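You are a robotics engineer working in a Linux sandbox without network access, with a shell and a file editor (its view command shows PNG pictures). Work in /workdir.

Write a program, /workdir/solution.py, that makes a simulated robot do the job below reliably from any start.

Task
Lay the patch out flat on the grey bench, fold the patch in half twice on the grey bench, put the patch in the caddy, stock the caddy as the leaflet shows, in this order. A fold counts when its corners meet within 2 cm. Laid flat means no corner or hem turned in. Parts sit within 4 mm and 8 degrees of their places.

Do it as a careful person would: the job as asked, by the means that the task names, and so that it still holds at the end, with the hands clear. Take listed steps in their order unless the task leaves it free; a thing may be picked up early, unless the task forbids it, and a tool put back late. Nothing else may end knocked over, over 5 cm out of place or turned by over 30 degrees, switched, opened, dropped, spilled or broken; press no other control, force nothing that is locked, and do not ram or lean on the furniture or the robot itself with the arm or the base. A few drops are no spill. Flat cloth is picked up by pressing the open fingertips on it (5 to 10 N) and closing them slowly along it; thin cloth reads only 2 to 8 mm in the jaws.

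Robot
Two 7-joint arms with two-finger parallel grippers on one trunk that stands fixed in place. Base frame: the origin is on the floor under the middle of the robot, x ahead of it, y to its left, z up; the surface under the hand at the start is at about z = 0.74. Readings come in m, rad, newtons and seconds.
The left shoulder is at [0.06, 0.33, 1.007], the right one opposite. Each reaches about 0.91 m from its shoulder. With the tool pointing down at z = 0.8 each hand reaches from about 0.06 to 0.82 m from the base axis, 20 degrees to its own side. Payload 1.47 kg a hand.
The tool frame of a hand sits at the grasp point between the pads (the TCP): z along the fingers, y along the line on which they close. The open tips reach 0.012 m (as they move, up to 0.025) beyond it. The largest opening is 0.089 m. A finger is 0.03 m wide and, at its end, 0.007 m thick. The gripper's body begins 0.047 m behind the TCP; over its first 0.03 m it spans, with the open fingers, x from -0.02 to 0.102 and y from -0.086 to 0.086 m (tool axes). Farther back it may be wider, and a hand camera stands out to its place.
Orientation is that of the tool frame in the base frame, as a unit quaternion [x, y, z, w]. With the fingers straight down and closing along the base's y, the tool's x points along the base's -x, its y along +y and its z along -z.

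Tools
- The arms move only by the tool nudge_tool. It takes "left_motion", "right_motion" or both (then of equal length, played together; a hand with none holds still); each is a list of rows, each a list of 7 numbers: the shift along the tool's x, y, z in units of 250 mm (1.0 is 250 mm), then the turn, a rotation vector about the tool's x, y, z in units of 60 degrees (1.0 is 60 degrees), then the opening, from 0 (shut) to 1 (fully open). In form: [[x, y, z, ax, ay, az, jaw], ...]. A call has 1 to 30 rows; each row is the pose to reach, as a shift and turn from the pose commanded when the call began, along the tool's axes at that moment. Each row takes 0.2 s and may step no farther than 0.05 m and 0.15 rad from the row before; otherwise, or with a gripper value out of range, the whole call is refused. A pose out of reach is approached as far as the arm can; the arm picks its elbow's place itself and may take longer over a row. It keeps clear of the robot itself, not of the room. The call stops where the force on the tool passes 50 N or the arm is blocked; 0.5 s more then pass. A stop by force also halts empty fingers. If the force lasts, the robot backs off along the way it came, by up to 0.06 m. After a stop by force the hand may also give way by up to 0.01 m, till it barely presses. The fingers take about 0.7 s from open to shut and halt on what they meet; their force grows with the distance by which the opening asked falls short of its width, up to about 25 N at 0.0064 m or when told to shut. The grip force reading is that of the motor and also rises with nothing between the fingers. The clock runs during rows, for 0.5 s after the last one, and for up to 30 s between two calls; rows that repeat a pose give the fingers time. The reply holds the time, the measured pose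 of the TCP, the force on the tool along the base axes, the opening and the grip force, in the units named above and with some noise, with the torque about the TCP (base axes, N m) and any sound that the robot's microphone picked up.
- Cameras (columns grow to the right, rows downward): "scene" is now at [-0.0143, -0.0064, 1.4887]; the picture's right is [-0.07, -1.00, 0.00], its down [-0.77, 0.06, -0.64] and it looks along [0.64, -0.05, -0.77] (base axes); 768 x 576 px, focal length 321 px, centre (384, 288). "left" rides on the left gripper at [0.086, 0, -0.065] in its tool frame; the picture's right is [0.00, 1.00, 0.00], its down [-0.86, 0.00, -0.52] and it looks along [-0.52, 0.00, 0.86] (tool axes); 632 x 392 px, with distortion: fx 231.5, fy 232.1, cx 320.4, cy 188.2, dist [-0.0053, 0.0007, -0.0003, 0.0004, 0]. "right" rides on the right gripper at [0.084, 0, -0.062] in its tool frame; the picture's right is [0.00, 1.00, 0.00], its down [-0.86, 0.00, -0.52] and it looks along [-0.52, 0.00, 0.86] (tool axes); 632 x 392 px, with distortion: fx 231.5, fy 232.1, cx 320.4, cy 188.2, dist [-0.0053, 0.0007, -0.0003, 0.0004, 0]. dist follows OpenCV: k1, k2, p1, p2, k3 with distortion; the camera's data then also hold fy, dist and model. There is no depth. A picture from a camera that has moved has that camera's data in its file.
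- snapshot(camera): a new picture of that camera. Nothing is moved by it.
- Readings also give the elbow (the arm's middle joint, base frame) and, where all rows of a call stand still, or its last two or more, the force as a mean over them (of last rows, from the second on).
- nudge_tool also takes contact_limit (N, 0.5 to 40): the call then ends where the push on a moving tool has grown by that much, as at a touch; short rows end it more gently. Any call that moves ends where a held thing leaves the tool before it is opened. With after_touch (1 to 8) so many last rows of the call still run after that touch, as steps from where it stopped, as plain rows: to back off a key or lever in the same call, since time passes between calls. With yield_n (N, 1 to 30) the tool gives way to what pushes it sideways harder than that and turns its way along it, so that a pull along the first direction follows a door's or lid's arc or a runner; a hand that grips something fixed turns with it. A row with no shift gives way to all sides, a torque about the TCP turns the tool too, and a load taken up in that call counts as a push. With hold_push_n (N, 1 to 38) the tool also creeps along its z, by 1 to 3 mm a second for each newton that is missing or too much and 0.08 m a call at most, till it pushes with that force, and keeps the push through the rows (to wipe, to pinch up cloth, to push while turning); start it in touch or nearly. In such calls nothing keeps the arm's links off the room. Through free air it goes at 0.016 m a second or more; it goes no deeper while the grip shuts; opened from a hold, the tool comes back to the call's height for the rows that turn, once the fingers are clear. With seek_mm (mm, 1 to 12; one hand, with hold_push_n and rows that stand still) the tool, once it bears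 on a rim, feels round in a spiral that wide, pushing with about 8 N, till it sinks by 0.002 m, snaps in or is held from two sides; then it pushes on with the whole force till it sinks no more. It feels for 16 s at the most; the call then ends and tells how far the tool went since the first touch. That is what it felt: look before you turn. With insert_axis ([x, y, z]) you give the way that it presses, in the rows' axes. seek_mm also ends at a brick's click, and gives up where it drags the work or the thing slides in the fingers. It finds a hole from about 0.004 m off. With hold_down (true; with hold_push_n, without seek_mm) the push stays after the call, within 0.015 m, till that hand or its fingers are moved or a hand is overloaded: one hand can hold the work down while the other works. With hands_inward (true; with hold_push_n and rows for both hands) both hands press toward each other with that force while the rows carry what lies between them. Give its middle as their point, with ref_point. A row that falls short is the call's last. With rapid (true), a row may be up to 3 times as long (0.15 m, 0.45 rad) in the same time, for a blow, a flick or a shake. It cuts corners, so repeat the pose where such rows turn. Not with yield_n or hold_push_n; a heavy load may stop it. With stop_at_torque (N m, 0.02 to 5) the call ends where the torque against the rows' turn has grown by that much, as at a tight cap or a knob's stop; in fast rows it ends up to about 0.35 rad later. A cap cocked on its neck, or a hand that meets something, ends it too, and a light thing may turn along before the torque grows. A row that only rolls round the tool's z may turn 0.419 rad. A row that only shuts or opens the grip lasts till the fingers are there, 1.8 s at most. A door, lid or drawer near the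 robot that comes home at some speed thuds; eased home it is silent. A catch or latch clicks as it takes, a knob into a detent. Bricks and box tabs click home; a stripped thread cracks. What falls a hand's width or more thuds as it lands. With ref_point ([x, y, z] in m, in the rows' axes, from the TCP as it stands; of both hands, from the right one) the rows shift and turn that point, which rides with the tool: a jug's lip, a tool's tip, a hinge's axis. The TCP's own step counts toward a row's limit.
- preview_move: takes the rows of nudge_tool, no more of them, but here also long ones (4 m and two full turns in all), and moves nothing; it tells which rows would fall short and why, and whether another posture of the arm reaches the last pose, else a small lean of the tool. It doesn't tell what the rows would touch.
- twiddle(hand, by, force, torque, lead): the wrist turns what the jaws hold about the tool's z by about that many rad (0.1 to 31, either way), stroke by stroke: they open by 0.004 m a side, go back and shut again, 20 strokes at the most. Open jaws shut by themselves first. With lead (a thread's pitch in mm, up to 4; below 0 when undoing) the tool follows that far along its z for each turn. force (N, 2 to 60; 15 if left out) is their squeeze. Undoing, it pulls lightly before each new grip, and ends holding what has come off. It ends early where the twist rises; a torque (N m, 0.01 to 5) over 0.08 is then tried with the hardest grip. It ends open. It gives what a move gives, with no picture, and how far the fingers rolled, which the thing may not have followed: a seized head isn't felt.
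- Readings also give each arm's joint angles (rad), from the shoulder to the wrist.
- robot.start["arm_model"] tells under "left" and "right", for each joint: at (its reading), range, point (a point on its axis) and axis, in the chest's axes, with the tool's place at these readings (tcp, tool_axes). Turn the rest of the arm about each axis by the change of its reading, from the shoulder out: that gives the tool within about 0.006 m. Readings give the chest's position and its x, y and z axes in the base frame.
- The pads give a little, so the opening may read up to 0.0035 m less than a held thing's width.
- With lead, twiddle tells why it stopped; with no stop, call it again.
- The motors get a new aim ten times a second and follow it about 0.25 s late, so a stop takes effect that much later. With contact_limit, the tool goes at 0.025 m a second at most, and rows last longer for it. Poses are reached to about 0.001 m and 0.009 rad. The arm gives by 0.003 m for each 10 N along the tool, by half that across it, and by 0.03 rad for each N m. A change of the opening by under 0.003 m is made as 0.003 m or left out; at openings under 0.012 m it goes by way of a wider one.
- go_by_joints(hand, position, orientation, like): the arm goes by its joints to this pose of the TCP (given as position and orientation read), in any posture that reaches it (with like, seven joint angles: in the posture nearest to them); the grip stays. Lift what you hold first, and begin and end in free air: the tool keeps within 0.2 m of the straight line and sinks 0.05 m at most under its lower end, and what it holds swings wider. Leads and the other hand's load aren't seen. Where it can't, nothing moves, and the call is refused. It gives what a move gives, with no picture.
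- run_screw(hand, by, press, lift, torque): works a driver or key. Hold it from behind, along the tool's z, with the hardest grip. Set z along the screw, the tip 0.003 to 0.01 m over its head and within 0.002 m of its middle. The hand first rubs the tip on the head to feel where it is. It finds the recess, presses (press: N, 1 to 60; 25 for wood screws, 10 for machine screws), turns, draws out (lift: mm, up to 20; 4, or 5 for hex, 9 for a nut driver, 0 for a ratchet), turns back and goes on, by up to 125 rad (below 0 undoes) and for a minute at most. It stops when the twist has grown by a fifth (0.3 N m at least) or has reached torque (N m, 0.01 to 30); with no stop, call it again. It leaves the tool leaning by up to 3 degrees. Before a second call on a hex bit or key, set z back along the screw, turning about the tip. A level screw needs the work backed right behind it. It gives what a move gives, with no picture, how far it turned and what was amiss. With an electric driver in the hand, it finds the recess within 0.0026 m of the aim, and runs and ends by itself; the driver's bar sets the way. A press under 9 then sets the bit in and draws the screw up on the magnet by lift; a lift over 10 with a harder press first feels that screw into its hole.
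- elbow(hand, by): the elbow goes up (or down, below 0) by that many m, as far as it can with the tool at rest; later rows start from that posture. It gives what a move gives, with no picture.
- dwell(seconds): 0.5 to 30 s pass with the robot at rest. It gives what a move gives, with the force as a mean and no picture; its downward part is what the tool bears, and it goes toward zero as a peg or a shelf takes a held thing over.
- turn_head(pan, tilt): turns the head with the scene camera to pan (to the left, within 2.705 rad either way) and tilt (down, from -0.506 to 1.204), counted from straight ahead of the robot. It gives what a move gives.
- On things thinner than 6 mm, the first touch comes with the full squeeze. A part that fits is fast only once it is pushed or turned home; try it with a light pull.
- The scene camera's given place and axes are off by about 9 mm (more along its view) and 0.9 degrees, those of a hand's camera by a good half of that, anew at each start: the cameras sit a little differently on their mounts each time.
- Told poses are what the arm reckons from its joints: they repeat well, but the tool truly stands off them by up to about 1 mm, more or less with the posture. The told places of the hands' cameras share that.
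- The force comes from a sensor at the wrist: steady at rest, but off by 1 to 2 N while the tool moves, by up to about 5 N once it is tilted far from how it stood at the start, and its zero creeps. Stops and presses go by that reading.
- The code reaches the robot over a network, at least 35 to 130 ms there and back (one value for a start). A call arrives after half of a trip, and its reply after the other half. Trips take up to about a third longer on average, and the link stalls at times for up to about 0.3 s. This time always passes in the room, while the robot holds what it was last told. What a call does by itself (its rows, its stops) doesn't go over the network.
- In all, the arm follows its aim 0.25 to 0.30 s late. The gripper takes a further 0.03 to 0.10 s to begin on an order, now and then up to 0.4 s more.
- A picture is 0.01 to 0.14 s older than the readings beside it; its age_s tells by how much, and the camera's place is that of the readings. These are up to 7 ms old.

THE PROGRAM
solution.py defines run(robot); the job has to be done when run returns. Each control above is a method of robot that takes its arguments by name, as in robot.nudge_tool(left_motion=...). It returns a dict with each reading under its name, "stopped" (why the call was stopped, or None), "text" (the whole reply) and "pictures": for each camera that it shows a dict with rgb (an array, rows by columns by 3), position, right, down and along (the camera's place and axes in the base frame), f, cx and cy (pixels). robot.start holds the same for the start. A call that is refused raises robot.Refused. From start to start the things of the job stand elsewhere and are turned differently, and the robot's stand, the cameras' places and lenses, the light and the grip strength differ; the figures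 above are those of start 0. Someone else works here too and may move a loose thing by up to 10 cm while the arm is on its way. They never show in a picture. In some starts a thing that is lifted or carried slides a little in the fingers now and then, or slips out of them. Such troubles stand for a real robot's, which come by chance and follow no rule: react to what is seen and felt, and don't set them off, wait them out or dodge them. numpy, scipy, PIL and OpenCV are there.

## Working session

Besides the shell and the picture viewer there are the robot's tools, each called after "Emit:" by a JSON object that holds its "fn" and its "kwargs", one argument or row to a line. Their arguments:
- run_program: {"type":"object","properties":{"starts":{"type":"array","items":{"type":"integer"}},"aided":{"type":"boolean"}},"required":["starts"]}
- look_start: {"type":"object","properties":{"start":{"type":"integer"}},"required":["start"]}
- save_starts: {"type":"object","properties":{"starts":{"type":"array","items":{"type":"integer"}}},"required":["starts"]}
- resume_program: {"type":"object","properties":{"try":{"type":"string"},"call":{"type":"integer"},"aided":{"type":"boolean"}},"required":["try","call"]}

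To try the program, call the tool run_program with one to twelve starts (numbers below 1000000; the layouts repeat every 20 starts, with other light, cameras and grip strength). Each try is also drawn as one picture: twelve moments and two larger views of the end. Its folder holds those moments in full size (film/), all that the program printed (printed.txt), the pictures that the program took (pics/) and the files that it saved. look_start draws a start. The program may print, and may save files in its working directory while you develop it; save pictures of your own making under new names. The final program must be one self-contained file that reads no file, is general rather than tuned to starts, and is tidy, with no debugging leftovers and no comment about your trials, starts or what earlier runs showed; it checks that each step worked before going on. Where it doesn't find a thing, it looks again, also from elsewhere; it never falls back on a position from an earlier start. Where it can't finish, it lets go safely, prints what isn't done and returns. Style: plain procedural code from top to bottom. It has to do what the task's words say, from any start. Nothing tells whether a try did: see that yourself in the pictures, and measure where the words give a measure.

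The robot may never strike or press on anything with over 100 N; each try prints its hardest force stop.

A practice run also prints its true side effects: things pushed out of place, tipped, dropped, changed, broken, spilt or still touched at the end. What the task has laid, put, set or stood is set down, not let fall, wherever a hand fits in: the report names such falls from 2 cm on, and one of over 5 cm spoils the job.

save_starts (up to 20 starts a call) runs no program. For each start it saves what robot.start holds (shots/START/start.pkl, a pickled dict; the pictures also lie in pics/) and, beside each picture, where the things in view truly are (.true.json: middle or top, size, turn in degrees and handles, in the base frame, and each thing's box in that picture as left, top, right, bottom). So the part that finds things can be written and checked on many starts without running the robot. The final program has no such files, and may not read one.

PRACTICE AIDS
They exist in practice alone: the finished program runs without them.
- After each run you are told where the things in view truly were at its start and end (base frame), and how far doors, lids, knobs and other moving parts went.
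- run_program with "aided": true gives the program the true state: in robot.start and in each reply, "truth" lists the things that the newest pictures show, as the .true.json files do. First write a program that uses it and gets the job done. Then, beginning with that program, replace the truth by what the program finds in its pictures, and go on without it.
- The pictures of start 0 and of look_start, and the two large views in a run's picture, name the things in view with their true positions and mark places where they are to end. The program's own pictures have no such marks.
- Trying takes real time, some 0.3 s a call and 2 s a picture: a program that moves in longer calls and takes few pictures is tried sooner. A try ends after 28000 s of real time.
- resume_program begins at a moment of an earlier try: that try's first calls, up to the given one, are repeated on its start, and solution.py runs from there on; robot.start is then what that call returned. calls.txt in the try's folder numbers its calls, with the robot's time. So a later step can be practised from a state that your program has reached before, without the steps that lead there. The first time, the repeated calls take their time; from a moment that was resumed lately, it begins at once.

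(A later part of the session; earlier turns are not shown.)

Emit:
{"fn": "run_program", "kwargs": {
  "starts": [0,1,3,4,6,7,9,10,13,14,18,19],
  "aided": true
}}

```text
start 0: the program ran to its end; ended at 329 s after 148 calls; force stops 0; side effects: none; picture: runs/025_start0/film.png
truly, at the start (base frame, m): patch middle [0.494, 0.177, 0.756], its own corners [[0.485, 0.185, 0.741], [0.413, 0.145, 0.766], [0.468, 0.237, 0.756], [0.613, 0.271, 0.742]], 25% lying open; grey bench top [0.675, -0.05, 0.74], turned -90.0 degrees; caddy top [0.493, -0.38, 0.746], turned -90.0 degrees; eyelet tin middle [0.5, -0.199, 0.76], turned 160.0 degrees; needle case middle [0.546, 0.004, 0.771], turned 176.0 degrees; twine spool middle [0.394, -0.042, 0.768], turned -51.0 degrees; beeswax block middle [0.393, 0.045, 0.761], turned 118.0 degrees; pole splint middle [0.388, -0.172, 0.773], turned -68.0 degrees; seam sealer bottle middle [0.526, -0.126, 0.775], turned -56.0 degrees; patch tape roll middle [0.643, -0.086, 0.755], turned -87.0 degrees; caddy middle [0.525, -0.38, 0.762], turned -90.0 degrees
truly, at the end (base frame, m): patch middle [0.57, 0.418, 0.75], its own corners [[0.447, 0.392, 0.741], [0.692, 0.429, 0.741], [0.597, 0.558, 0.751], [0.488, 0.312, 0.754]], 35% lying open; grey bench top [0.675, -0.05, 0.74], turned -90.0 degrees; caddy top [0.493, -0.38, 0.746], turned -90.0 degrees; eyelet tin middle [0.5, -0.199, 0.76], turned 160.0 degrees; needle case middle [0.546, 0.004, 0.771], turned 176.0 degrees; twine spool middle [0.394, -0.042, 0.768], turned -51.0 degrees; beeswax block middle [0.393, 0.045, 0.761], turned 118.0 degrees; pole splint middle [0.388, -0.172, 0.773], turned -68.0 degrees; seam sealer bottle middle [0.526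, -0.126, 0.775], turned -56.0 degrees; patch tape roll middle [0.643, -0.086, 0.755], turned -87.0 degrees; caddy middle [0.525, -0.38, 0.762], turned -90.0 degrees
flat False 0.35 329.0

start 1: the program ran to its end; ended at 401 s after 194 calls; force stops 0; side effects: none; picture: runs/025_start1/film.png
truly, at the start (base frame, m): patch middle [0.472, 0.204, 0.758], its own corners [[0.459, 0.22, 0.741], [0.395, 0.153, 0.761], [0.431, 0.243, 0.76], [0.558, 0.289, 0.741]], 24% lying open; grey bench top [0.625, -0.1, 0.74], turned -90.0 degrees; caddy top [0.443, -0.43, 0.746], turned -90.0 degrees; eyelet tin middle [0.288, -0.298, 0.76], turned -111.0 degrees; needle case middle [0.478, -0.045, 0.771], turned 81.0 degrees; twine spool middle [0.316, -0.188, 0.768], turned 140.0 degrees; beeswax block middle [0.519, -0.195, 0.761], turned -178.0 degrees; pole splint middle [0.464, -0.13, 0.773], turned -53.0 degrees; seam sealer bottle middle [0.651, -0.198, 0.775], turned -32.0 degrees; patch tape roll middle [0.427, -0.191, 0.755], turned -143.0 degrees; caddy middle [0.475, -0.43, 0.762], turned -90.0 degrees; leaflet middle [0.804, -0.177, 0.873], turned -85.0 degrees
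truly, at the end (base frame, m): patch middle [0.498, 0.219, 0.742], its own corners [[0.332, 0.068, 0.748], [0.663, 0.072, 0.742], [0.662, 0.37, 0.742], [0.334, 0.376, 0.741]], 98% lying open; grey bench top [0.625, -0.1, 0.74], turned -90.0 degrees; caddy top [0.443, -0.43, 0.746], turned -90.0 degrees; eyelet tin middle [0.288, -0.298, 0.76], turned -111.0 degrees; needle case middle [0.478, -0.045, 0.771], turned 81.0 degrees; twine spool middle [0.316, -0.188, 0.768], turned 140.0 degrees; beeswax block middle [0.519, -0.195, 0.761], turned -178.0 degrees; pole splint middle [0.464, -0.13, 0.773], turned -53.0 degrees; seam sealer bottle middle [0.651, -0.198, 0.775], turned -32.0 degrees; patch tape roll middle [0.427, -0.191, 0.755], turned -143.0 degrees; caddy middle [0.475, -0.43, 0.762], turned -90.0 degrees
flat False 0.98 400.5

start 3: the program ran to its end; ended at 394 s after 188 calls; force stops 0; side effects: none; picture: runs/025_start3/film.png
truly, at the start (base frame, m): patch middle [0.492, 0.155, 0.759], its own corners [[0.48, 0.151, 0.741], [0.395, 0.117, 0.764], [0.461, 0.209, 0.764], [0.607, 0.175, 0.751]], 24% lying open; grey bench top [0.675, -0.15, 0.74], turned -90.0 degrees; caddy top [0.493, -0.48, 0.746], turned -90.0 degrees; eyelet tin middle [0.601, -0.311, 0.76], turned 18.0 degrees; needle case middle [0.576, -0.253, 0.771], turned -139.0 degrees; twine spool middle [0.338, -0.366, 0.768], turned -49.0 degrees; beeswax block middle [0.352, -0.269, 0.761], turned 2.0 degrees; pole splint middle [0.417, -0.242, 0.773], turned -124.0 degrees; seam sealer bottle middle [0.605, -0.166, 0.775], turned -92.0 degrees; patch tape roll middle [0.505, -0.233, 0.755], turned -34.0 degrees; caddy middle [0.525, -0.48, 0.762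], turned -90.0 degrees; leaflet middle [0.835, -0.435, 0.873], turned -103.0 degrees
truly, at the end (base frame, m): patch middle [0.62, 0.206, 0.746], its own corners [[0.666, 0.41, 0.744], [0.449, 0.242, 0.741], [0.57, 0.099, 0.741], [0.572, 0.195, 0.754]], 57% lying open; grey bench top [0.675, -0.15, 0.74], turned -90.0 degrees; caddy top [0.493, -0.48, 0.746], turned -90.0 degrees; eyelet tin middle [0.601, -0.311, 0.76], turned 18.0 degrees; needle case middle [0.576, -0.253, 0.771], turned -139.0 degrees; twine spool middle [0.338, -0.366, 0.768], turned -49.0 degrees; beeswax block middle [0.352, -0.269, 0.761], turned 2.0 degrees; pole splint middle [0.417, -0.242, 0.773], turned -124.0 degrees; seam sealer bottle middle [0.605, -0.166, 0.775], turned -92.0 degrees; patch tape roll middle [0.505, -0.233, 0.755], turned -34.0 degrees; caddy middle [0.525, -0.48, 0.762], turned -90.0 degrees
flat False 0.57 394.3

start 4: the program ran to its end; ended at 380 s after 187 calls; force stops 0; side effects: none; picture: runs/025_start4/film.png
truly, at the start (base frame, m): patch middle [0.528, 0.185, 0.758], its own corners [[0.528, 0.189, 0.741], [0.459, 0.133, 0.754], [0.498, 0.233, 0.784], [0.603, 0.302, 0.741]], 23% lying open; grey bench top [0.625, -0.05, 0.74], turned -90.0 degrees; caddy top [0.443, -0.38, 0.746], turned -90.0 degrees; eyelet tin middle [0.691, -0.098, 0.76], turned 45.0 degrees; needle case middle [0.619, -0.052, 0.771], turned -26.0 degrees; twine spool middle [0.584, 0.004, 0.768], turned -85.0 degrees; beeswax block middle [0.433, -0.172, 0.761], turned 9.0 degrees; pole splint middle [0.511, -0.221, 0.773], turned -88.0 degrees; seam sealer bottle middle [0.305, -0.095, 0.775], turned -106.0 degrees; patch tape roll middle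 [0.631, -0.184, 0.755], turned 83.0 degrees; caddy middle [0.475, -0.38, 0.762], turned -90.0 degrees
truly, at the end (base frame, m): patch middle [0.519, 0.181, 0.743], its own corners [[0.378, 0.016, 0.747], [0.625, 0.102, 0.741], [0.667, 0.338, 0.741], [0.342, 0.306, 0.741]], 88% lying open; grey bench top [0.625, -0.05, 0.74], turned -90.0 degrees; caddy top [0.443, -0.38, 0.746], turned -90.0 degrees; eyelet tin middle [0.691, -0.098, 0.76], turned 45.0 degrees; needle case middle [0.619, -0.052, 0.771], turned -26.0 degrees; twine spool middle [0.584, 0.004, 0.768], turned -85.0 degrees; beeswax block middle [0.433, -0.172, 0.761], turned 9.0 degrees; pole splint middle [0.511, -0.221, 0.773], turned -88.0 degrees; seam sealer bottle middle [0.305, -0.095, 0.775], turned -106.0 degrees; patch tape roll middle [0.631, -0.184, 0.755], turned 83.0 degrees; caddy middle [0.475, -0.38, 0.762], turned -90.0 degrees
flat False 0.88 379.7

start 6: the program ran to its end; ended at 331 s after 148 calls; force stops 0; side effects: none; picture: runs/025_start6/film.png
truly, at the start (base frame, m): patch middle [0.402, 0.377, 0.758], its own corners [[0.411, 0.371, 0.741], [0.358, 0.282, 0.761], [0.35, 0.399, 0.791], [0.475, 0.485, 0.741]], 24% lying open; grey bench top [0.575, 0.05, 0.74], turned -90.0 degrees; caddy top [0.393, -0.28, 0.746], turned -90.0 degrees; eyelet tin middle [0.24, -0.136, 0.76], turned 0.0 degrees; needle case middle [0.37, -0.034, 0.771], turned 168.0 degrees; twine spool middle [0.42, -0.054, 0.768], turned -62.0 degrees; beeswax block middle [0.535, -0.014, 0.761], turned -37.0 degrees; pole splint middle [0.313, -0.109, 0.773], turned -93.0 degrees; seam sealer bottle middle [0.26, -0.08, 0.775], turned 42.0 degrees; patch tape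 roll middle [0.352, 0.079, 0.755], turned 28.0 degrees; caddy middle [0.425, -0.28, 0.762], turned -90.0 degrees; leaflet middle [0.796, -0.137, 0.873], turned -84.0 degrees
truly, at the end (base frame, m): patch middle [0.406, 0.457, 0.75], its own corners [[0.406, 0.618, 0.779], [0.359, 0.446, 0.741], [0.353, 0.26, 0.75], [0.438, 0.436, 0.747]], 33% lying open; grey bench top [0.575, 0.05, 0.74], turned -90.0 degrees; caddy top [0.393, -0.28, 0.746], turned -90.0 degrees; eyelet tin middle [0.24, -0.136, 0.76], turned 0.0 degrees; needle case middle [0.37, -0.034, 0.771], turned 168.0 degrees; twine spool middle [0.42, -0.054, 0.768], turned -62.0 degrees; beeswax block middle [0.535, -0.014, 0.761], turned -37.0 degrees; pole splint middle [0.313, -0.109, 0.773], turned -93.0 degrees; seam sealer bottle middle [0.26, -0.08, 0.775], turned 42.0 degrees; patch tape roll middle [0.352, 0.079, 0.755], turned 28.0 degrees; caddy middle [0.425, -0.28, 0.762], turned -90.0 degrees
flat False 0.33 330.6

start 7: the program ran to its end; ended at 417 s after 192 calls; force stops 0; side effects: none; picture: runs/025_start7/film.png
truly, at the start (base frame, m): patch middle [0.401, 0.213, 0.762], its own corners [[0.393, 0.223, 0.741], [0.321, 0.15, 0.772], [0.363, 0.206, 0.804], [0.527, 0.302, 0.742]], 23% lying open; grey bench top [0.575, -0.05, 0.74], turned -90.0 degrees; caddy top [0.393, -0.38, 0.746], turned -90.0 degrees; eyelet tin middle [0.521, -0.182, 0.76], turned 57.0 degrees; needle case middle [0.413, -0.069, 0.771], turned -149.0 degrees; twine spool middle [0.338, -0.131, 0.768], turned 158.0 degrees; beeswax block middle [0.289, 0.02, 0.761], turned 22.0 degrees; pole splint middle [0.343, -0.209, 0.773], turned -75.0 degrees; seam sealer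 bottle middle [0.46, -0.141, 0.775], turned 117.0 degrees; patch tape roll middle [0.49, -0.049, 0.755], turned -45.0 degrees; caddy middle [0.425, -0.38, 0.762], turned -90.0 degrees; leaflet middle [0.778, -0.34, 0.873], turned -86.0 degrees
truly, at the end (base frame, m): patch middle [0.39, 0.217, 0.743], its own corners [[0.534, 0.062, 0.741], [0.242, 0.082, 0.741], [0.223, 0.355, 0.741], [0.522, 0.336, 0.741]], 92% lying open; grey bench top [0.575, -0.05, 0.74], turned -90.0 degrees; caddy top [0.393, -0.38, 0.746], turned -90.0 degrees; eyelet tin middle [0.521, -0.182, 0.76], turned 57.0 degrees; needle case middle [0.413, -0.069, 0.771], turned -149.0 degrees; twine spool middle [0.338, -0.131, 0.768], turned 158.0 degrees; beeswax block middle [0.289, 0.02, 0.761], turned 22.0 degrees; pole splint middle [0.343, -0.209, 0.773], turned -75.0 degrees; seam sealer bottle middle [0.46, -0.141, 0.775], turned 117.0 degrees; patch tape roll middle [0.49, -0.049, 0.755], turned -45.0 degrees; caddy middle [0.425, -0.38, 0.762], turned -90.0 degrees
flat False 0.92 417.0

start 9: the program ran to its end; ended at 335 s after 148 calls; force stops 0; side effects: none; picture: runs/025_start9/film.png
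truly, at the start (base frame, m): patch middle [0.406, 0.264, 0.759], its own corners [[0.398, 0.271, 0.741], [0.368, 0.184, 0.755], [0.359, 0.314, 0.773], [0.427, 0.409, 0.741]], 24% lying open; grey bench top [0.625, -0.05, 0.74], turned -90.0 degrees; caddy top [0.443, -0.38, 0.746], turned -90.0 degrees; eyelet tin middle [0.615, -0.056, 0.76], turned 145.0 degrees; needle case middle [0.42, 0.044, 0.771], turned 37.0 degrees; twine spool middle [0.404, -0.03, 0.768], turned -22.0 degrees; beeswax block middle [0.299, -0.21, 0.761], turned 158.0 degrees; pole splint middle [0.358, -0.161, 0.773], turned -117.0 degrees; seam sealer bottle middle [0.434, -0.173, 0.775], turned 110.0 degrees; patch tape roll middle [0.517, -0.2, 0.755], turned 145.0 degrees; caddy middle [0.475, -0.38, 0.762], turned -90.0 degrees
truly, at the end (base frame, m): patch middle [0.545, 0.441, 0.751], its own corners [[0.465, 0.338, 0.741], [0.542, 0.473, 0.745], [0.566, 0.449, 0.766], [0.547, 0.378, 0.744]], 30% lying open; grey bench top [0.625, -0.05, 0.74], turned -90.0 degrees; caddy top [0.443, -0.38, 0.746], turned -90.0 degrees; eyelet tin middle [0.615, -0.056, 0.76], turned 145.0 degrees; needle case middle [0.42, 0.044, 0.771], turned 37.0 degrees; twine spool middle [0.404, -0.03, 0.768], turned -22.0 degrees; beeswax block middle [0.299, -0.21, 0.761], turned 158.0 degrees; pole splint middle [0.358, -0.161, 0.773], turned -117.0 degrees; seam sealer bottle middle [0.434, -0.173, 0.775], turned 110.0 degrees; patch tape roll middle [0.517, -0.2, 0.755], turned 145.0 degrees; caddy middle [0.475, -0.38, 0.762], turned -90.0 degrees
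flat False 0.3 334.5

start 10: the program ran to its end; ended at 339 s after 148 calls; force stops 0; side effects: none; picture: runs/025_start10/film.png
truly, at the start (base frame, m): patch middle [0.415, 0.323, 0.758], its own corners [[0.404, 0.336, 0.741], [0.317, 0.285, 0.766], [0.402, 0.394, 0.76], [0.538, 0.355, 0.741]], 23% lying open; grey bench top [0.575, 0.0, 0.74], turned -90.0 degrees; caddy top [0.393, -0.33, 0.746], turned -90.0 degrees; eyelet tin middle [0.541, -0.13, 0.76], turned -81.0 degrees; needle case middle [0.345, -0.145, 0.771], turned 88.0 degrees; twine spool middle [0.302, -0.061, 0.768], turned -129.0 degrees; beeswax block middle [0.446, -0.097, 0.761], turned -58.0 degrees; pole splint middle [0.414, -0.142, 0.773], turned -107.0 degrees; seam sealer bottle middle [0.248, -0.213, 0.775], turned 86.0 degrees; patch tape roll middle [0.442, 0.073, 0.755], turned -167.0 degrees; caddy middle [0.425, -0.33, 0.762], turned -90.0 degrees; leaflet middle [0.797, -0.225, 0.873], turned -85.0 degrees
truly, at the end (base frame, m): patch middle [0.45, 0.514, 0.752], its own corners [[0.362, 0.381, 0.752], [0.38, 0.473, 0.747], [0.586, 0.573, 0.744], [0.495, 0.523, 0.763]], 28% lying open; grey bench top [0.575, 0.0, 0.74], turned -90.0 degrees; caddy top [0.393, -0.33, 0.746], turned -90.0 degrees; eyelet tin middle [0.541, -0.13, 0.76], turned -81.0 degrees; needle case middle [0.345, -0.145, 0.771], turned 88.0 degrees; twine spool middle [0.302, -0.061, 0.768], turned -129.0 degrees; beeswax block middle [0.446, -0.097, 0.761], turned -58.0 degrees; pole splint middle [0.414, -0.142, 0.773], turned -107.0 degrees; seam sealer bottle middle [0.248, -0.213, 0.775], turned 86.0 degrees; patch tape roll middle [0.442, 0.073, 0.755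], turned -167.0 degrees; caddy middle [0.425, -0.33, 0.762], turned -90.0 degrees
flat False 0.28 339.0

start 13: the program ran to its end; ended at 327 s after 148 calls; force stops 0; side effects: none; picture: runs/025_start13/film.png
truly, at the start (base frame, m): patch middle [0.399, 0.217, 0.761], its own corners [[0.392, 0.224, 0.741], [0.305, 0.184, 0.765], [0.371, 0.26, 0.779], [0.515, 0.257, 0.741]], 24% lying open; grey bench top [0.575, 0.0, 0.74], turned -90.0 degrees; caddy top [0.393, -0.33, 0.746], turned -90.0 degrees; eyelet tin middle [0.494, -0.089, 0.76], turned -5.0 degrees; needle case middle [0.244, -0.222, 0.771], turned -126.0 degrees; twine spool middle [0.429, -0.045, 0.768], turned 169.0 degrees; beeswax block middle [0.52, 0.0, 0.761], turned -120.0 degrees; pole splint middle [0.409, -0.095, 0.773], turned -65.0 degrees; seam sealer bottle middle [0.473, 0.089, 0.775], turned 14.0 degrees; patch tape roll middle [0.271, -0.009, 0.755], turned 24.0 degrees; caddy middle [0.425, -0.33, 0.762], turned -90.0 degrees; leaflet middle [0.754, -0.185, 0.873], turned -96.0 degrees
truly, at the end (base frame, m): patch middle [0.468, 0.472, 0.749], its own corners [[0.395, 0.292, 0.741], [0.476, 0.41, 0.752], [0.492, 0.593, 0.759], [0.388, 0.481, 0.749]], 39% lying open; grey bench top [0.575, 0.0, 0.74], turned -90.0 degrees; caddy top [0.393, -0.33, 0.746], turned -90.0 degrees; eyelet tin middle [0.494, -0.089, 0.76], turned -5.0 degrees; needle case middle [0.244, -0.222, 0.771], turned -126.0 degrees; twine spool middle [0.429, -0.045, 0.768], turned 169.0 degrees; beeswax block middle [0.52, 0.0, 0.761], turned -120.0 degrees; pole splint middle [0.409, -0.095, 0.773], turned -65.0 degrees; seam sealer bottle middle [0.473, 0.089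, 0.775], turned 14.0 degrees; patch tape roll middle [0.271, -0.009, 0.755], turned 24.0 degrees; caddy middle [0.425, -0.33, 0.762], turned -90.0 degrees
flat False 0.39 327.1

start 14: the program ran to its end; ended at 345 s after 154 calls; force stops 0; side effects: none; picture: runs/025_start14/film.png
truly, at the start (base frame, m): patch middle [0.551, 0.197, 0.76], its own corners [[0.537, 0.212, 0.741], [0.488, 0.137, 0.754], [0.534, 0.246, 0.792], [0.615, 0.328, 0.742]], 23% lying open; grey bench top [0.675, -0.05, 0.74], turned -90.0 degrees; caddy top [0.493, -0.38, 0.746], turned -90.0 degrees; eyelet tin middle [0.665, -0.077, 0.76], turned -92.0 degrees; needle case middle [0.357, -0.083, 0.771], turned -55.0 degrees; twine spool middle [0.5, -0.194, 0.768], turned -145.0 degrees; beeswax block middle [0.483, -0.123, 0.761], turned -34.0 degrees; pole splint middle [0.406, -0.197, 0.773], turned -108.0 degrees; seam sealer bottle middle [0.405, -0.043, 0.775], turned 86.0 degrees; patch tape roll middle [0.594, -0.073, 0.755], turned -169.0 degrees; caddy middle [0.525, -0.38, 0.762], turned -90.0 degrees
truly, at the end (base frame, m): patch middle [0.645, 0.323, 0.745], its own corners [[0.519, 0.271, 0.745], [0.677, 0.209, 0.741], [0.505, 0.379, 0.741], [0.68, 0.439, 0.759]], 45% lying open; grey bench top [0.675, -0.05, 0.74], turned -90.0 degrees; caddy top [0.493, -0.38, 0.746], turned -90.0 degrees; eyelet tin middle [0.665, -0.077, 0.76], turned -92.0 degrees; needle case middle [0.357, -0.083, 0.771], turned -55.0 degrees; twine spool middle [0.5, -0.194, 0.768], turned -145.0 degrees; beeswax block middle [0.483, -0.123, 0.761], turned -34.0 degrees; pole splint middle [0.406, -0.197, 0.773], turned -108.0 degrees; seam sealer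 bottle middle [0.405, -0.043, 0.775], turned 86.0 degrees; patch tape roll middle [0.594, -0.073, 0.755], turned -169.0 degrees; caddy middle [0.525, -0.38, 0.762], turned -90.0 degrees
flat False 0.45 345.1

start 18: the program ran to its end; ended at 375 s after 168 calls; force stops 0; side effects: none; picture: runs/025_start18/film.png
truly, at the start (base frame, m): patch middle [0.429, 0.191, 0.76], its own corners [[0.421, 0.198, 0.741], [0.334, 0.158, 0.761], [0.401, 0.238, 0.773], [0.538, 0.213, 0.742]], 23% lying open; grey bench top [0.575, -0.05, 0.74], turned -90.0 degrees; caddy top [0.393, -0.38, 0.746], turned -90.0 degrees; eyelet tin middle [0.534, -0.071, 0.76], turned -82.0 degrees; needle case middle [0.512, 0.0, 0.771], turned -99.0 degrees; twine spool middle [0.338, -0.113, 0.768], turned 36.0 degrees; beeswax block middle [0.33, -0.058, 0.761], turned -12.0 degrees; pole splint middle [0.411, -0.129, 0.773], turned -124.0 degrees; seam sealer bottle middle [0.464, -0.145, 0.775], turned 109.0 degrees; patch tape roll middle [0.53, -0.188, 0.755], turned -56.0 degrees; leaflet middle [0.74, -0.138, 0.873], turned -87.0 degrees; caddy middle [0.425, -0.38, 0.762], turned -90.0 degrees
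truly, at the end (base frame, m): patch middle [0.38, 0.246, 0.746], its own corners [[0.206, 0.153, 0.755], [0.236, 0.387, 0.742], [0.513, 0.359, 0.741], [0.477, 0.244, 0.743]], 67% lying open; grey bench top [0.575, -0.05, 0.74], turned -90.0 degrees; caddy top [0.393, -0.38, 0.746], turned -90.0 degrees; eyelet tin middle [0.534, -0.071, 0.76], turned -82.0 degrees; needle case middle [0.512, 0.0, 0.771], turned -99.0 degrees; twine spool middle [0.338, -0.113, 0.768], turned 36.0 degrees; beeswax block middle [0.33, -0.058, 0.761], turned -12.0 degrees; pole splint middle [0.411, -0.129, 0.773], turned -124.0 degrees; seam sealer bottle middle [0.464, -0.145, 0.775], turned 109.0 degrees; patch tape roll middle [0.53, -0.188, 0.755], turned -56.0 degrees; caddy middle [0.425, -0.38, 0.762], turned -90.0 degrees
flat False 0.67 375.2

start 19: the program ran to its end; ended at 415 s after 192 calls; force stops 0; side effects: none; picture: runs/025_start19/film.png
truly, at the start (base frame, m): patch middle [0.55, 0.169, 0.756], its own corners [[0.544, 0.165, 0.741], [0.519, 0.061, 0.75], [0.537, 0.226, 0.778], [0.67, 0.255, 0.741]], 27% lying open; grey bench top [0.675, -0.1, 0.74], turned -90.0 degrees; caddy top [0.493, -0.43, 0.746], turned -90.0 degrees; eyelet tin middle [0.633, -0.022, 0.76], turned -160.0 degrees; needle case middle [0.573, -0.191, 0.771], turned 123.0 degrees; twine spool middle [0.662, -0.234, 0.768], turned -35.0 degrees; beeswax block middle [0.56, -0.124, 0.761], turned 160.0 degrees; pole splint middle [0.454, -0.17, 0.773], turned -127.0 degrees; seam sealer bottle middle [0.391, -0.164, 0.775], turned -56.0 degrees; patch tape roll middle [0.706, -0.121, 0.755], turned -110.0 degrees; caddy middle [0.525, -0.43, 0.762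], turned -90.0 degrees
truly, at the end (base frame, m): patch middle [0.551, 0.198, 0.742], its own corners [[0.715, 0.042, 0.741], [0.383, 0.047, 0.743], [0.386, 0.36, 0.741], [0.719, 0.341, 0.742]], 98% lying open; grey bench top [0.675, -0.1, 0.74], turned -90.0 degrees; caddy top [0.493, -0.43, 0.746], turned -90.0 degrees; eyelet tin middle [0.633, -0.022, 0.76], turned -160.0 degrees; needle case middle [0.573, -0.191, 0.771], turned 123.0 degrees; twine spool middle [0.662, -0.234, 0.768], turned -35.0 degrees; beeswax block middle [0.56, -0.124, 0.761], turned 160.0 degrees; pole splint middle [0.454, -0.17, 0.773], turned -127.0 degrees; seam sealer bottle middle [0.391, -0.164, 0.775], turned -56.0 degrees; patch tape roll middle [0.706, -0.121, 0.755], turned -110.0 degrees; caddy middle [0.525, -0.43, 0.762], turned -90.0 degrees
flat False 0.98 415.2
```

```bash
cd /workdir; for s in 0 1 3 4 6 7 9 10 13 14 18 19; do echo -n "$s: "; grep -E '^(ACTION|FLAT)' runs/025_start$s/log.txt | awk '/^FLAT/{for(i=1;i<=NF;i++) if($i=="fill") printf "%s ", $(i+2)} /^ACTION/{printf "%s%s%s ", substr($3,1,1), substr($4,1,1), ($5>0.04?"!":"")}'; echo; done; grep FLAT runs/025_start1/log.txt | tail -6;  grep FLAT runs/025_start19/log.txt | tail -6
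cat > dev/seq.py <<'EOF'
import glob,subprocess,sys
# seq.py run n scale starts...
run,n,sc=sys.argv[1],int(sys.argv[2]),sys.argv[3]; first=0
if sys.argv[4].startswith('+'): first=int(sys.argv[4]); del sys.argv[4]
fs=[]
for s in sys.argv[4:]:
    a=sorted(glob.glob(f'/workdir/runs/{run}_start{s}/k*see.pkl'))[first:]
    fs+=(a+[a[-1]]*n)[:n]
subprocess.run(['python3','/workdir/dev/km.py','/tmp/m.png',str(n),sc,'crop=180,10,460,270']+fs)
EOF
python3 dev/seq.py 025 9 0.7 0 1 3 4 6 7 9 14 18 19
```

```text
0: 0.25 hN 0.39 hN 0.33 hN 0.37 hN 0.37 hN 0.47 hN 0.35 hN 0.46 hN 0.45 hN 0.48 hN 0.41 hN 0.29 hN 0.35 
1: 0.24 hN 0.39 eF 0.41 eF 0.62 eT 0.69 eT 0.93 eT 0.96 eT 0.96 eT 0.96 eT 0.94 eT 0.96 eT 0.96 eT 0.98 
3: 0.24 hN 0.38 eF 0.42 eT 0.56 eT 0.55 eT 0.7 eT 0.71 eT! 0.73 eT 0.73 eT 0.71 hN 0.5 eF 0.58 eT 0.57 
4: 0.23 hN 0.36 eF 0.74 eT 0.96 eT 0.97 eT 0.97 eT! 0.9 eT 0.84 eT 0.87 eT 0.87 eT! 0.93 eT 0.88 eT 0.88 
6: 0.24 hN 0.4 hN 0.61 hN 0.37 hN 0.41 hN 0.42 hN 0.43 hN 0.39 hN 0.48 hN 0.41 hN 0.32 hN 0.43 hN 0.33 
7: 0.23 hN 0.41 eF 0.46 eT 0.47 eT 0.91 eT! 0.89 eT 0.96 eT 0.94 eT 0.96 eT 0.92 eT 0.92 eT 0.91 eT 0.92 
9: 0.24 hN 0.36 hN 0.41 hN 0.45 hN 0.46 hN 0.4 hN 0.33 hN 0.37 hN 0.3 hN 0.32 hN 0.31 hN 0.32 hN 0.3 
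10: 0.23 hN 0.37 hN 0.48 hN 0.38 hN 0.32 hN 0.41 hN 0.28 hN 0.31 hN 0.4 hN 0.49 hN 0.43 hN 0.29 hN 0.28 
13: 0.24 hN 0.43 hN 0.54 hN 0.46 hN 0.36 hN 0.31 hN 0.38 hN 0.4 hN 0.36 hN 0.4 hN 0.28 hN 0.32 hN 0.39 
14: 0.23 hN 0.25 hN! 0.26 hN 0.23 hN 0.25 hN 0.46 hN 0.37 hN 0.36 hN 0.37 hN 0.36 eF 0.5 hN 0.48 eF 0.45 
18: 0.23 hN 0.37 hN 0.41 hN 0.35 hN 0.4 hN 0.35 hN 0.34 hN 0.4 eF 0.51 eT 0.5 hN 0.52 eF 0.51 eT 0.67 
19: 0.27 hN 0.47 eF 0.55 eT 0.99 eT 0.98 eT 0.99 eT 0.98 eT 0.98 eT 0.98 eT 0.98 eT 0.99 eT 0.99 eT 0.98 
FLAT? area 0.0992 [0.286 0.322 0.302 0.323] [0.012 0.015 0.011 0.003] fill 1.047 0.96 [0.329 0.31  0.331 0.294]
FLAT? area 0.1002 [0.322 0.29  0.322 0.306] [0.007 0.019 0.008 0.008] fill 1.047 0.96 [0.328 0.297 0.329 0.312]
FLAT? area 0.0973 [0.319 0.303 0.319 0.273] [0.018 0.011 0.005 0.024] fill 1.060 0.94 [0.328 0.309 0.325 0.276]
FLAT? area 0.0992 [0.325 0.285 0.319 0.304] [0.007 0.02  0.011 0.009] fill 1.046 0.96 [0.33  0.291 0.326 0.307]
FLAT? area 0.0995 [0.284 0.323 0.303 0.322] [0.014 0.015 0.009 0.006] fill 1.050 0.96 [0.329 0.309 0.33  0.289]
FLAT? area 0.1003 [0.324 0.29  0.323 0.304] [0.009 0.017 0.01  0.006] fill 1.044 0.98 [0.331 0.298 0.328 0.308]
FLAT? area 0.1023 [0.325 0.306 0.328 0.295] [0.019 0.005 0.008 0.005] fill 1.042 0.98 [0.33  0.301 0.333 0.312]
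FLAT? area 0.1024 [0.327 0.294 0.328 0.308] [0.009 0.008 0.018 0.004] fill 1.040 0.98 [0.332 0.313 0.332 0.301]
FLAT? area 0.1025 [0.296 0.325 0.305 0.327] [0.007 0.013 0.006 0.008] fill 1.047 0.98 [0.333 0.302 0.333 0.313]
FLAT? area 0.1026 [0.326 0.294 0.328 0.307] [0.008 0.012 0.011 0.006] fill 1.043 0.99 [0.332 0.315 0.334 0.301]
FLAT? area 0.1024 [0.325 0.304 0.328 0.294] [0.017 0.006 0.009 0.008] fill 1.049 0.99 [0.331 0.303 0.334 0.312]
FLAT? area 0.1021 [0.326 0.293 0.328 0.307] [0.008 0.009 0.016 0.004] fill 1.042 0.98 [0.332 0.313 0.334 0.299]
```

View /tmp/m.png

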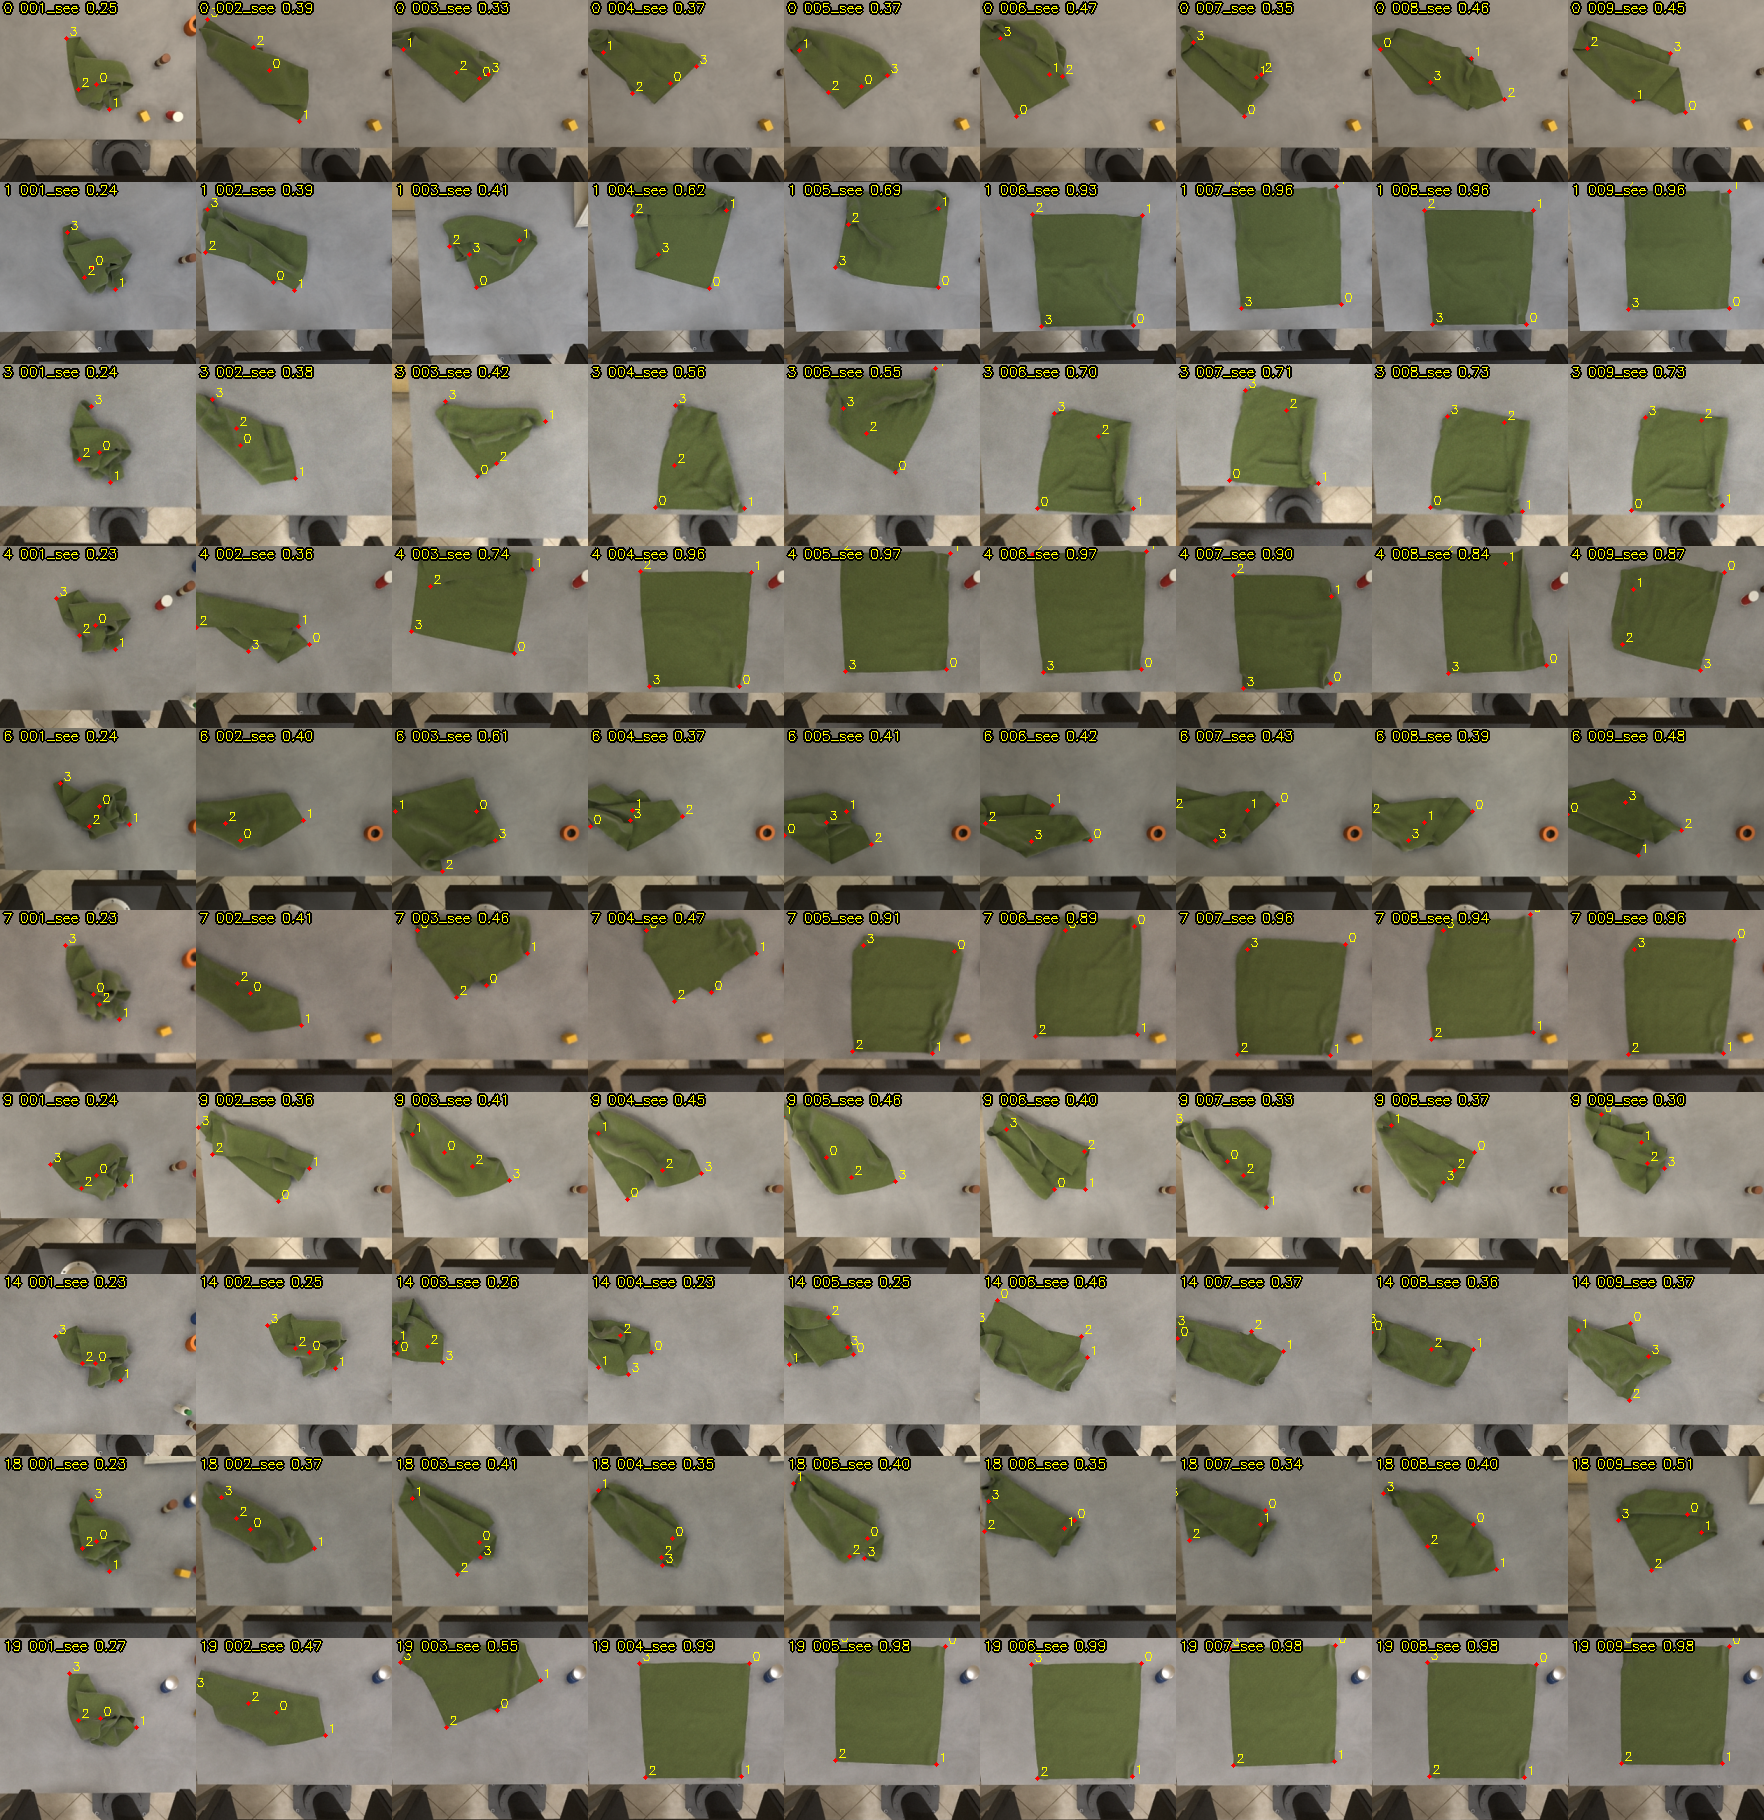

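```bash
cd /workdir; grep -h -v -E '^(PIC|  edge|FLAT|ACTION|STRETCH|SURVEY|mount)' runs/025_start*/log.txt | sed -E 's/.*q\[[^]]*\]//' | grep -v '^ *$' | sed -E 's/[0-9.]+/N/g' | cut -c1-200 | sort | uniq -c | sort -rn | head; sed -n '/ACTION 3/,/ACTION 5/p' runs/025_start19/log.txt | sed 's/q\[[^]]*\]*//g; s/stopped in row.*tool got/STOP/' | grep -v edge | cut -c1-200
```

```text
     32  stopped in row N (left hand): the force on the tool changed by as much as was asked; the commanded pose now lies on the row's line, as far along as the tool got
     23  stopped in row N (right hand): the force on the tool changed by as much as was asked; the commanded pose now lies on the row's line, as far along as the tool got
      7  right hand out of reach, approached as far as the arm can: row N (row N: the arm is stretched; short by N m and N rad)
      2  stopped in row N (left hand): the held thing left the tool; the commanded pose is now the measured one
      2  left hand out of reach, approached as far as the arm can: row N (row N: the arm would meet the robot's body; short by N m and N rad)
      1  stopped in row N (right hand): the held thing left the tool; the commanded pose is now the measured one
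 126.0 (  554)  r [0.6501, 0.0647, 0.8438] [-0.0, 4.0, 0.0] F[0.1, 0.0, -0.5] w0.036 g0.0  l [0.6558, 0.3136, 0.8429] [-0.0, 0.0, 0.0] F[-0.3, 0.3, -0.4] w0.0364 g0.0 
 127.4 (  556)  r [0.653, 0.0638, 0.7727] [-1.0, 2.0, 0.0] F[0.4, 0.1, 0.4] w0.036 g0.2  l [0.6537, 0.3138, 0.7714] [-0.0, 0.0, 0.0] F[-0.2, 0.3, -0.4] w0.0364 g0.0 
 128.6 (  559)  r [0.6529, 0.064, 0.7667] [-1.0, 2.0, 0.0] F[-0.4, -0.6, 4.6] w0.036 g0.7 
 130.8 (  566)  r [0.655, 0.0818, 0.7669] [-0.0, 2.0, -0.0] F[-0.2, -1.5, 7.7] w0.0024 g23.8 
 132.1 (  572)  l [0.6541, 0.3137, 0.7659] [-0.0, 0.0, 0.0] F[-1.5, 0.0, 4.3] w0.0368 g0.9 
 134.3 (  579)  l [0.6559, 0.2965, 0.7663] [-0.0, 0.0, -0.0] F[-0.5, 1.3, 6.3] w0.0024 g23.6 
 135.9 (  586)  r [0.6525, 0.0812, 0.7898] [-0.0, 2.0, -0.0] F[0.0, 0.0, -0.4] w0.0024 g23.7  l [0.6538, 0.2961, 0.7915] [-0.0, -0.0, -0.0] F[-0.5, 0.1, -0.3] w0.0024 g24.1 
 139.8 (  599)  l [0.3398, 0.3044, 1.1438] [-0.0, 0.0, 0.0] F[-0.4, 0.1, -0.5] w0.0024 g23.8  r [0.3416, 0.0919, 1.1448] [0.0, -0.0, 0.0] F[0.1, 0.1, -0.7] w0.0024 g23.7 
 141.4 (  605) STOP
STRETCH 0.2430607820479578
 145.4 (  620)  l [0.7013, 0.3117, 0.774] [-1.0, 0.0, -0.0] F[0.0, -0.8, 0.6] w0.0024 g24.0  r [0.6966, 0.0669, 0.7767] [-0.0, 10.0, 6.0] F[-0.1, 1.8, 0.1] w0.0024 g23.9 
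 147.7 (  625)  l [0.7001, 0.3119, 0.7721] [-1.0, 0.0, 0.0] F[-0.4, 0.2, -0.2] w0.0448 g0.0  r [0.6949, 0.0661, 0.775] [-0.0, 10.0, 6.0] F[0.0, -0.1, -0.6] w0.0444 g0.0 
 149.9 (  629)  l [0.6994, 0.3121, 0.932] [-1.0, 0.0, 0.0] F[-0.2, 0.5, -0.3] w0.0448 g0.0  r [0.6933, 0.0641, 0.9386] [-1.0, 13.0, 9.0] F[-0.1, 0.2, -0.6] w0.0444 g0.0 
 152.5 (  631)  r [0.3993, -0.2358, 1.0386] [45.0, 0.0, 0.0] F[0.2, -0.3, -0.1] w0.0588 g0.0 
 155.4 (  635)  l [0.4146, 0.2133, 1.1465] [0.0, 22.0, 0.0] F[-0.2, 1.0, -0.4] w0.0888 g0.0 
PIC 5 see ([[0.713, 0.04, 0.741], [0.379, 0.048, 0.741], [0.391, 0.361, 0.741], [0.718, 0.342, 0.741]], 0.98, 0.753)
FLAT? area 0.1018 [0.327 0.295 0.321 0.307] [0.008 0.009 0.015 0.009] fill 1.043 0.98 [0.334 0.313 0.328 0.302]
 159.2 (  640)  r [0.3935, 0.0779, 0.8432] [-3.0, 0.0, -0.0] F[0.0, -0.2, -0.3] w0.036 g0.1  l [0.4024, 0.3337, 0.8431] [-3.0, -0.0, 0.0] F[-0.7, 0.3, -0.6] w0.0356 g0.1 
 160.6 (  642)  r [0.3927, 0.0794, 0.771] [-3.0, -0.0, 0.0] F[-0.1, -0.2, -0.4] w0.036 g0.2  l [0.4021, 0.3323, 0.7708] [-3.0, -0.0, 0.0] F[-0.5, 0.3, -0.2] w0.0356 g0.1 
 161.9 (  645)  r [0.394, 0.0797, 0.7662] [-3.0, 0.0, 0.0] F[-1.1, -0.5, 5.2] w0.0364 g0.6 
 164.1 (  654)  r [0.3962, 0.0971, 0.7669] [-3.0, 0.0, 0.0] F[0.1, -2.0, 6.9] w0.0069 g3.4 
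 165.3 (  659)  l [0.4033, 0.3317, 0.7661] [-3.0, 0.0, 0.0] F[-2.3, 0.7, 7.8] w0.036 g0.5 
 167.6 (  670)  l [0.4028, 0.3143, 0.7662] [-3.0, 0.0, -0.0] F[0.2, 1.1, 4.2] w0.0024 g22.7 
 169.0 (  675)  r [0.3945, 0.0974, 0.7927] [-2.0, 0.0, -0.0] F[0.0, -0.2, -0.6] w0.0024 g27.0  l [0.4012, 0.3146, 0.794] [-3.0, 0.0, 0.0] F[-0.4, 0.7, -0.6] w0.0024 g23.3 
 172.9 (  695)  l [0.704, 0.3093, 1.1479] [-1.0, 14.0, -0.0] F[-0.4, 0.4, -0.5] w0.0024 g23.4  r [0.6976, 0.0829, 1.1489] [-1.0, 30.0, 19.0] F[0.1, 0.1, -0.7] w0.0024 g27.3 
 174.4 (  704) STOP
STRETCH 0.24359278865952919
 179.3 (  728)  l [0.3502, 0.3106, 0.7731] [-1.0, -0.0, 0.0] F[-0.7, 0.2, -0.1] w0.0024 g23.1  r [0.3505, 0.07, 0.7732] [-1.0, -0.0, -1.0] F[0.1, -0.2, -0.4] w0.0024 g27.1 
 181.3 (  732)  l [0.35, 0.3105, 0.7731] [-1.0, -0.0, 0.0] F[-0.6, 0.6, -0.2] w0.0448 g0.0  r [0.3496, 0.0696, 0.774] [-1.0, -0.0, -1.0] F[0.2, -0.4, -0.6] w0.0448 g0.0 
 182.9 (  733)  l [0.3496, 0.3106, 0.931] [-1.0, 0.0, 0.0] F[-0.2, 0.4, -0.4] w0.0448 g0.1  r [0.3503, 0.0695, 0.9312] [-1.0, 0.0, -0.0] F[0.1, -0.1, -0.3] w0.0448 g0.0 
 185.3 (  737)  r [0.4011, -0.2376, 1.0398] [45.0, 0.0, 0.0] F[-0.1, 0.1, -0.3] w0.0601 g0.0 
 187.5 (  739)  l [0.4149, 0.2134, 1.1469] [0.0, 22.0, -0.0] F[-0.3, 0.3, -0.5] w0.0888 g0.0 
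PIC 6 see ([[0.669, 0.034, 0.741], [0.338, 0.042, 0.741], [0.333, 0.343, 0.741], [0.666, 0.346, 0.741]], 0.99, 0.751)
FLAT? area 0.1021 [0.295 0.325 0.305 0.326] [0.009 0.014 0.006 0.009] fill 1.046 0.99 [0.331 0.301 0.333 0.312]
```

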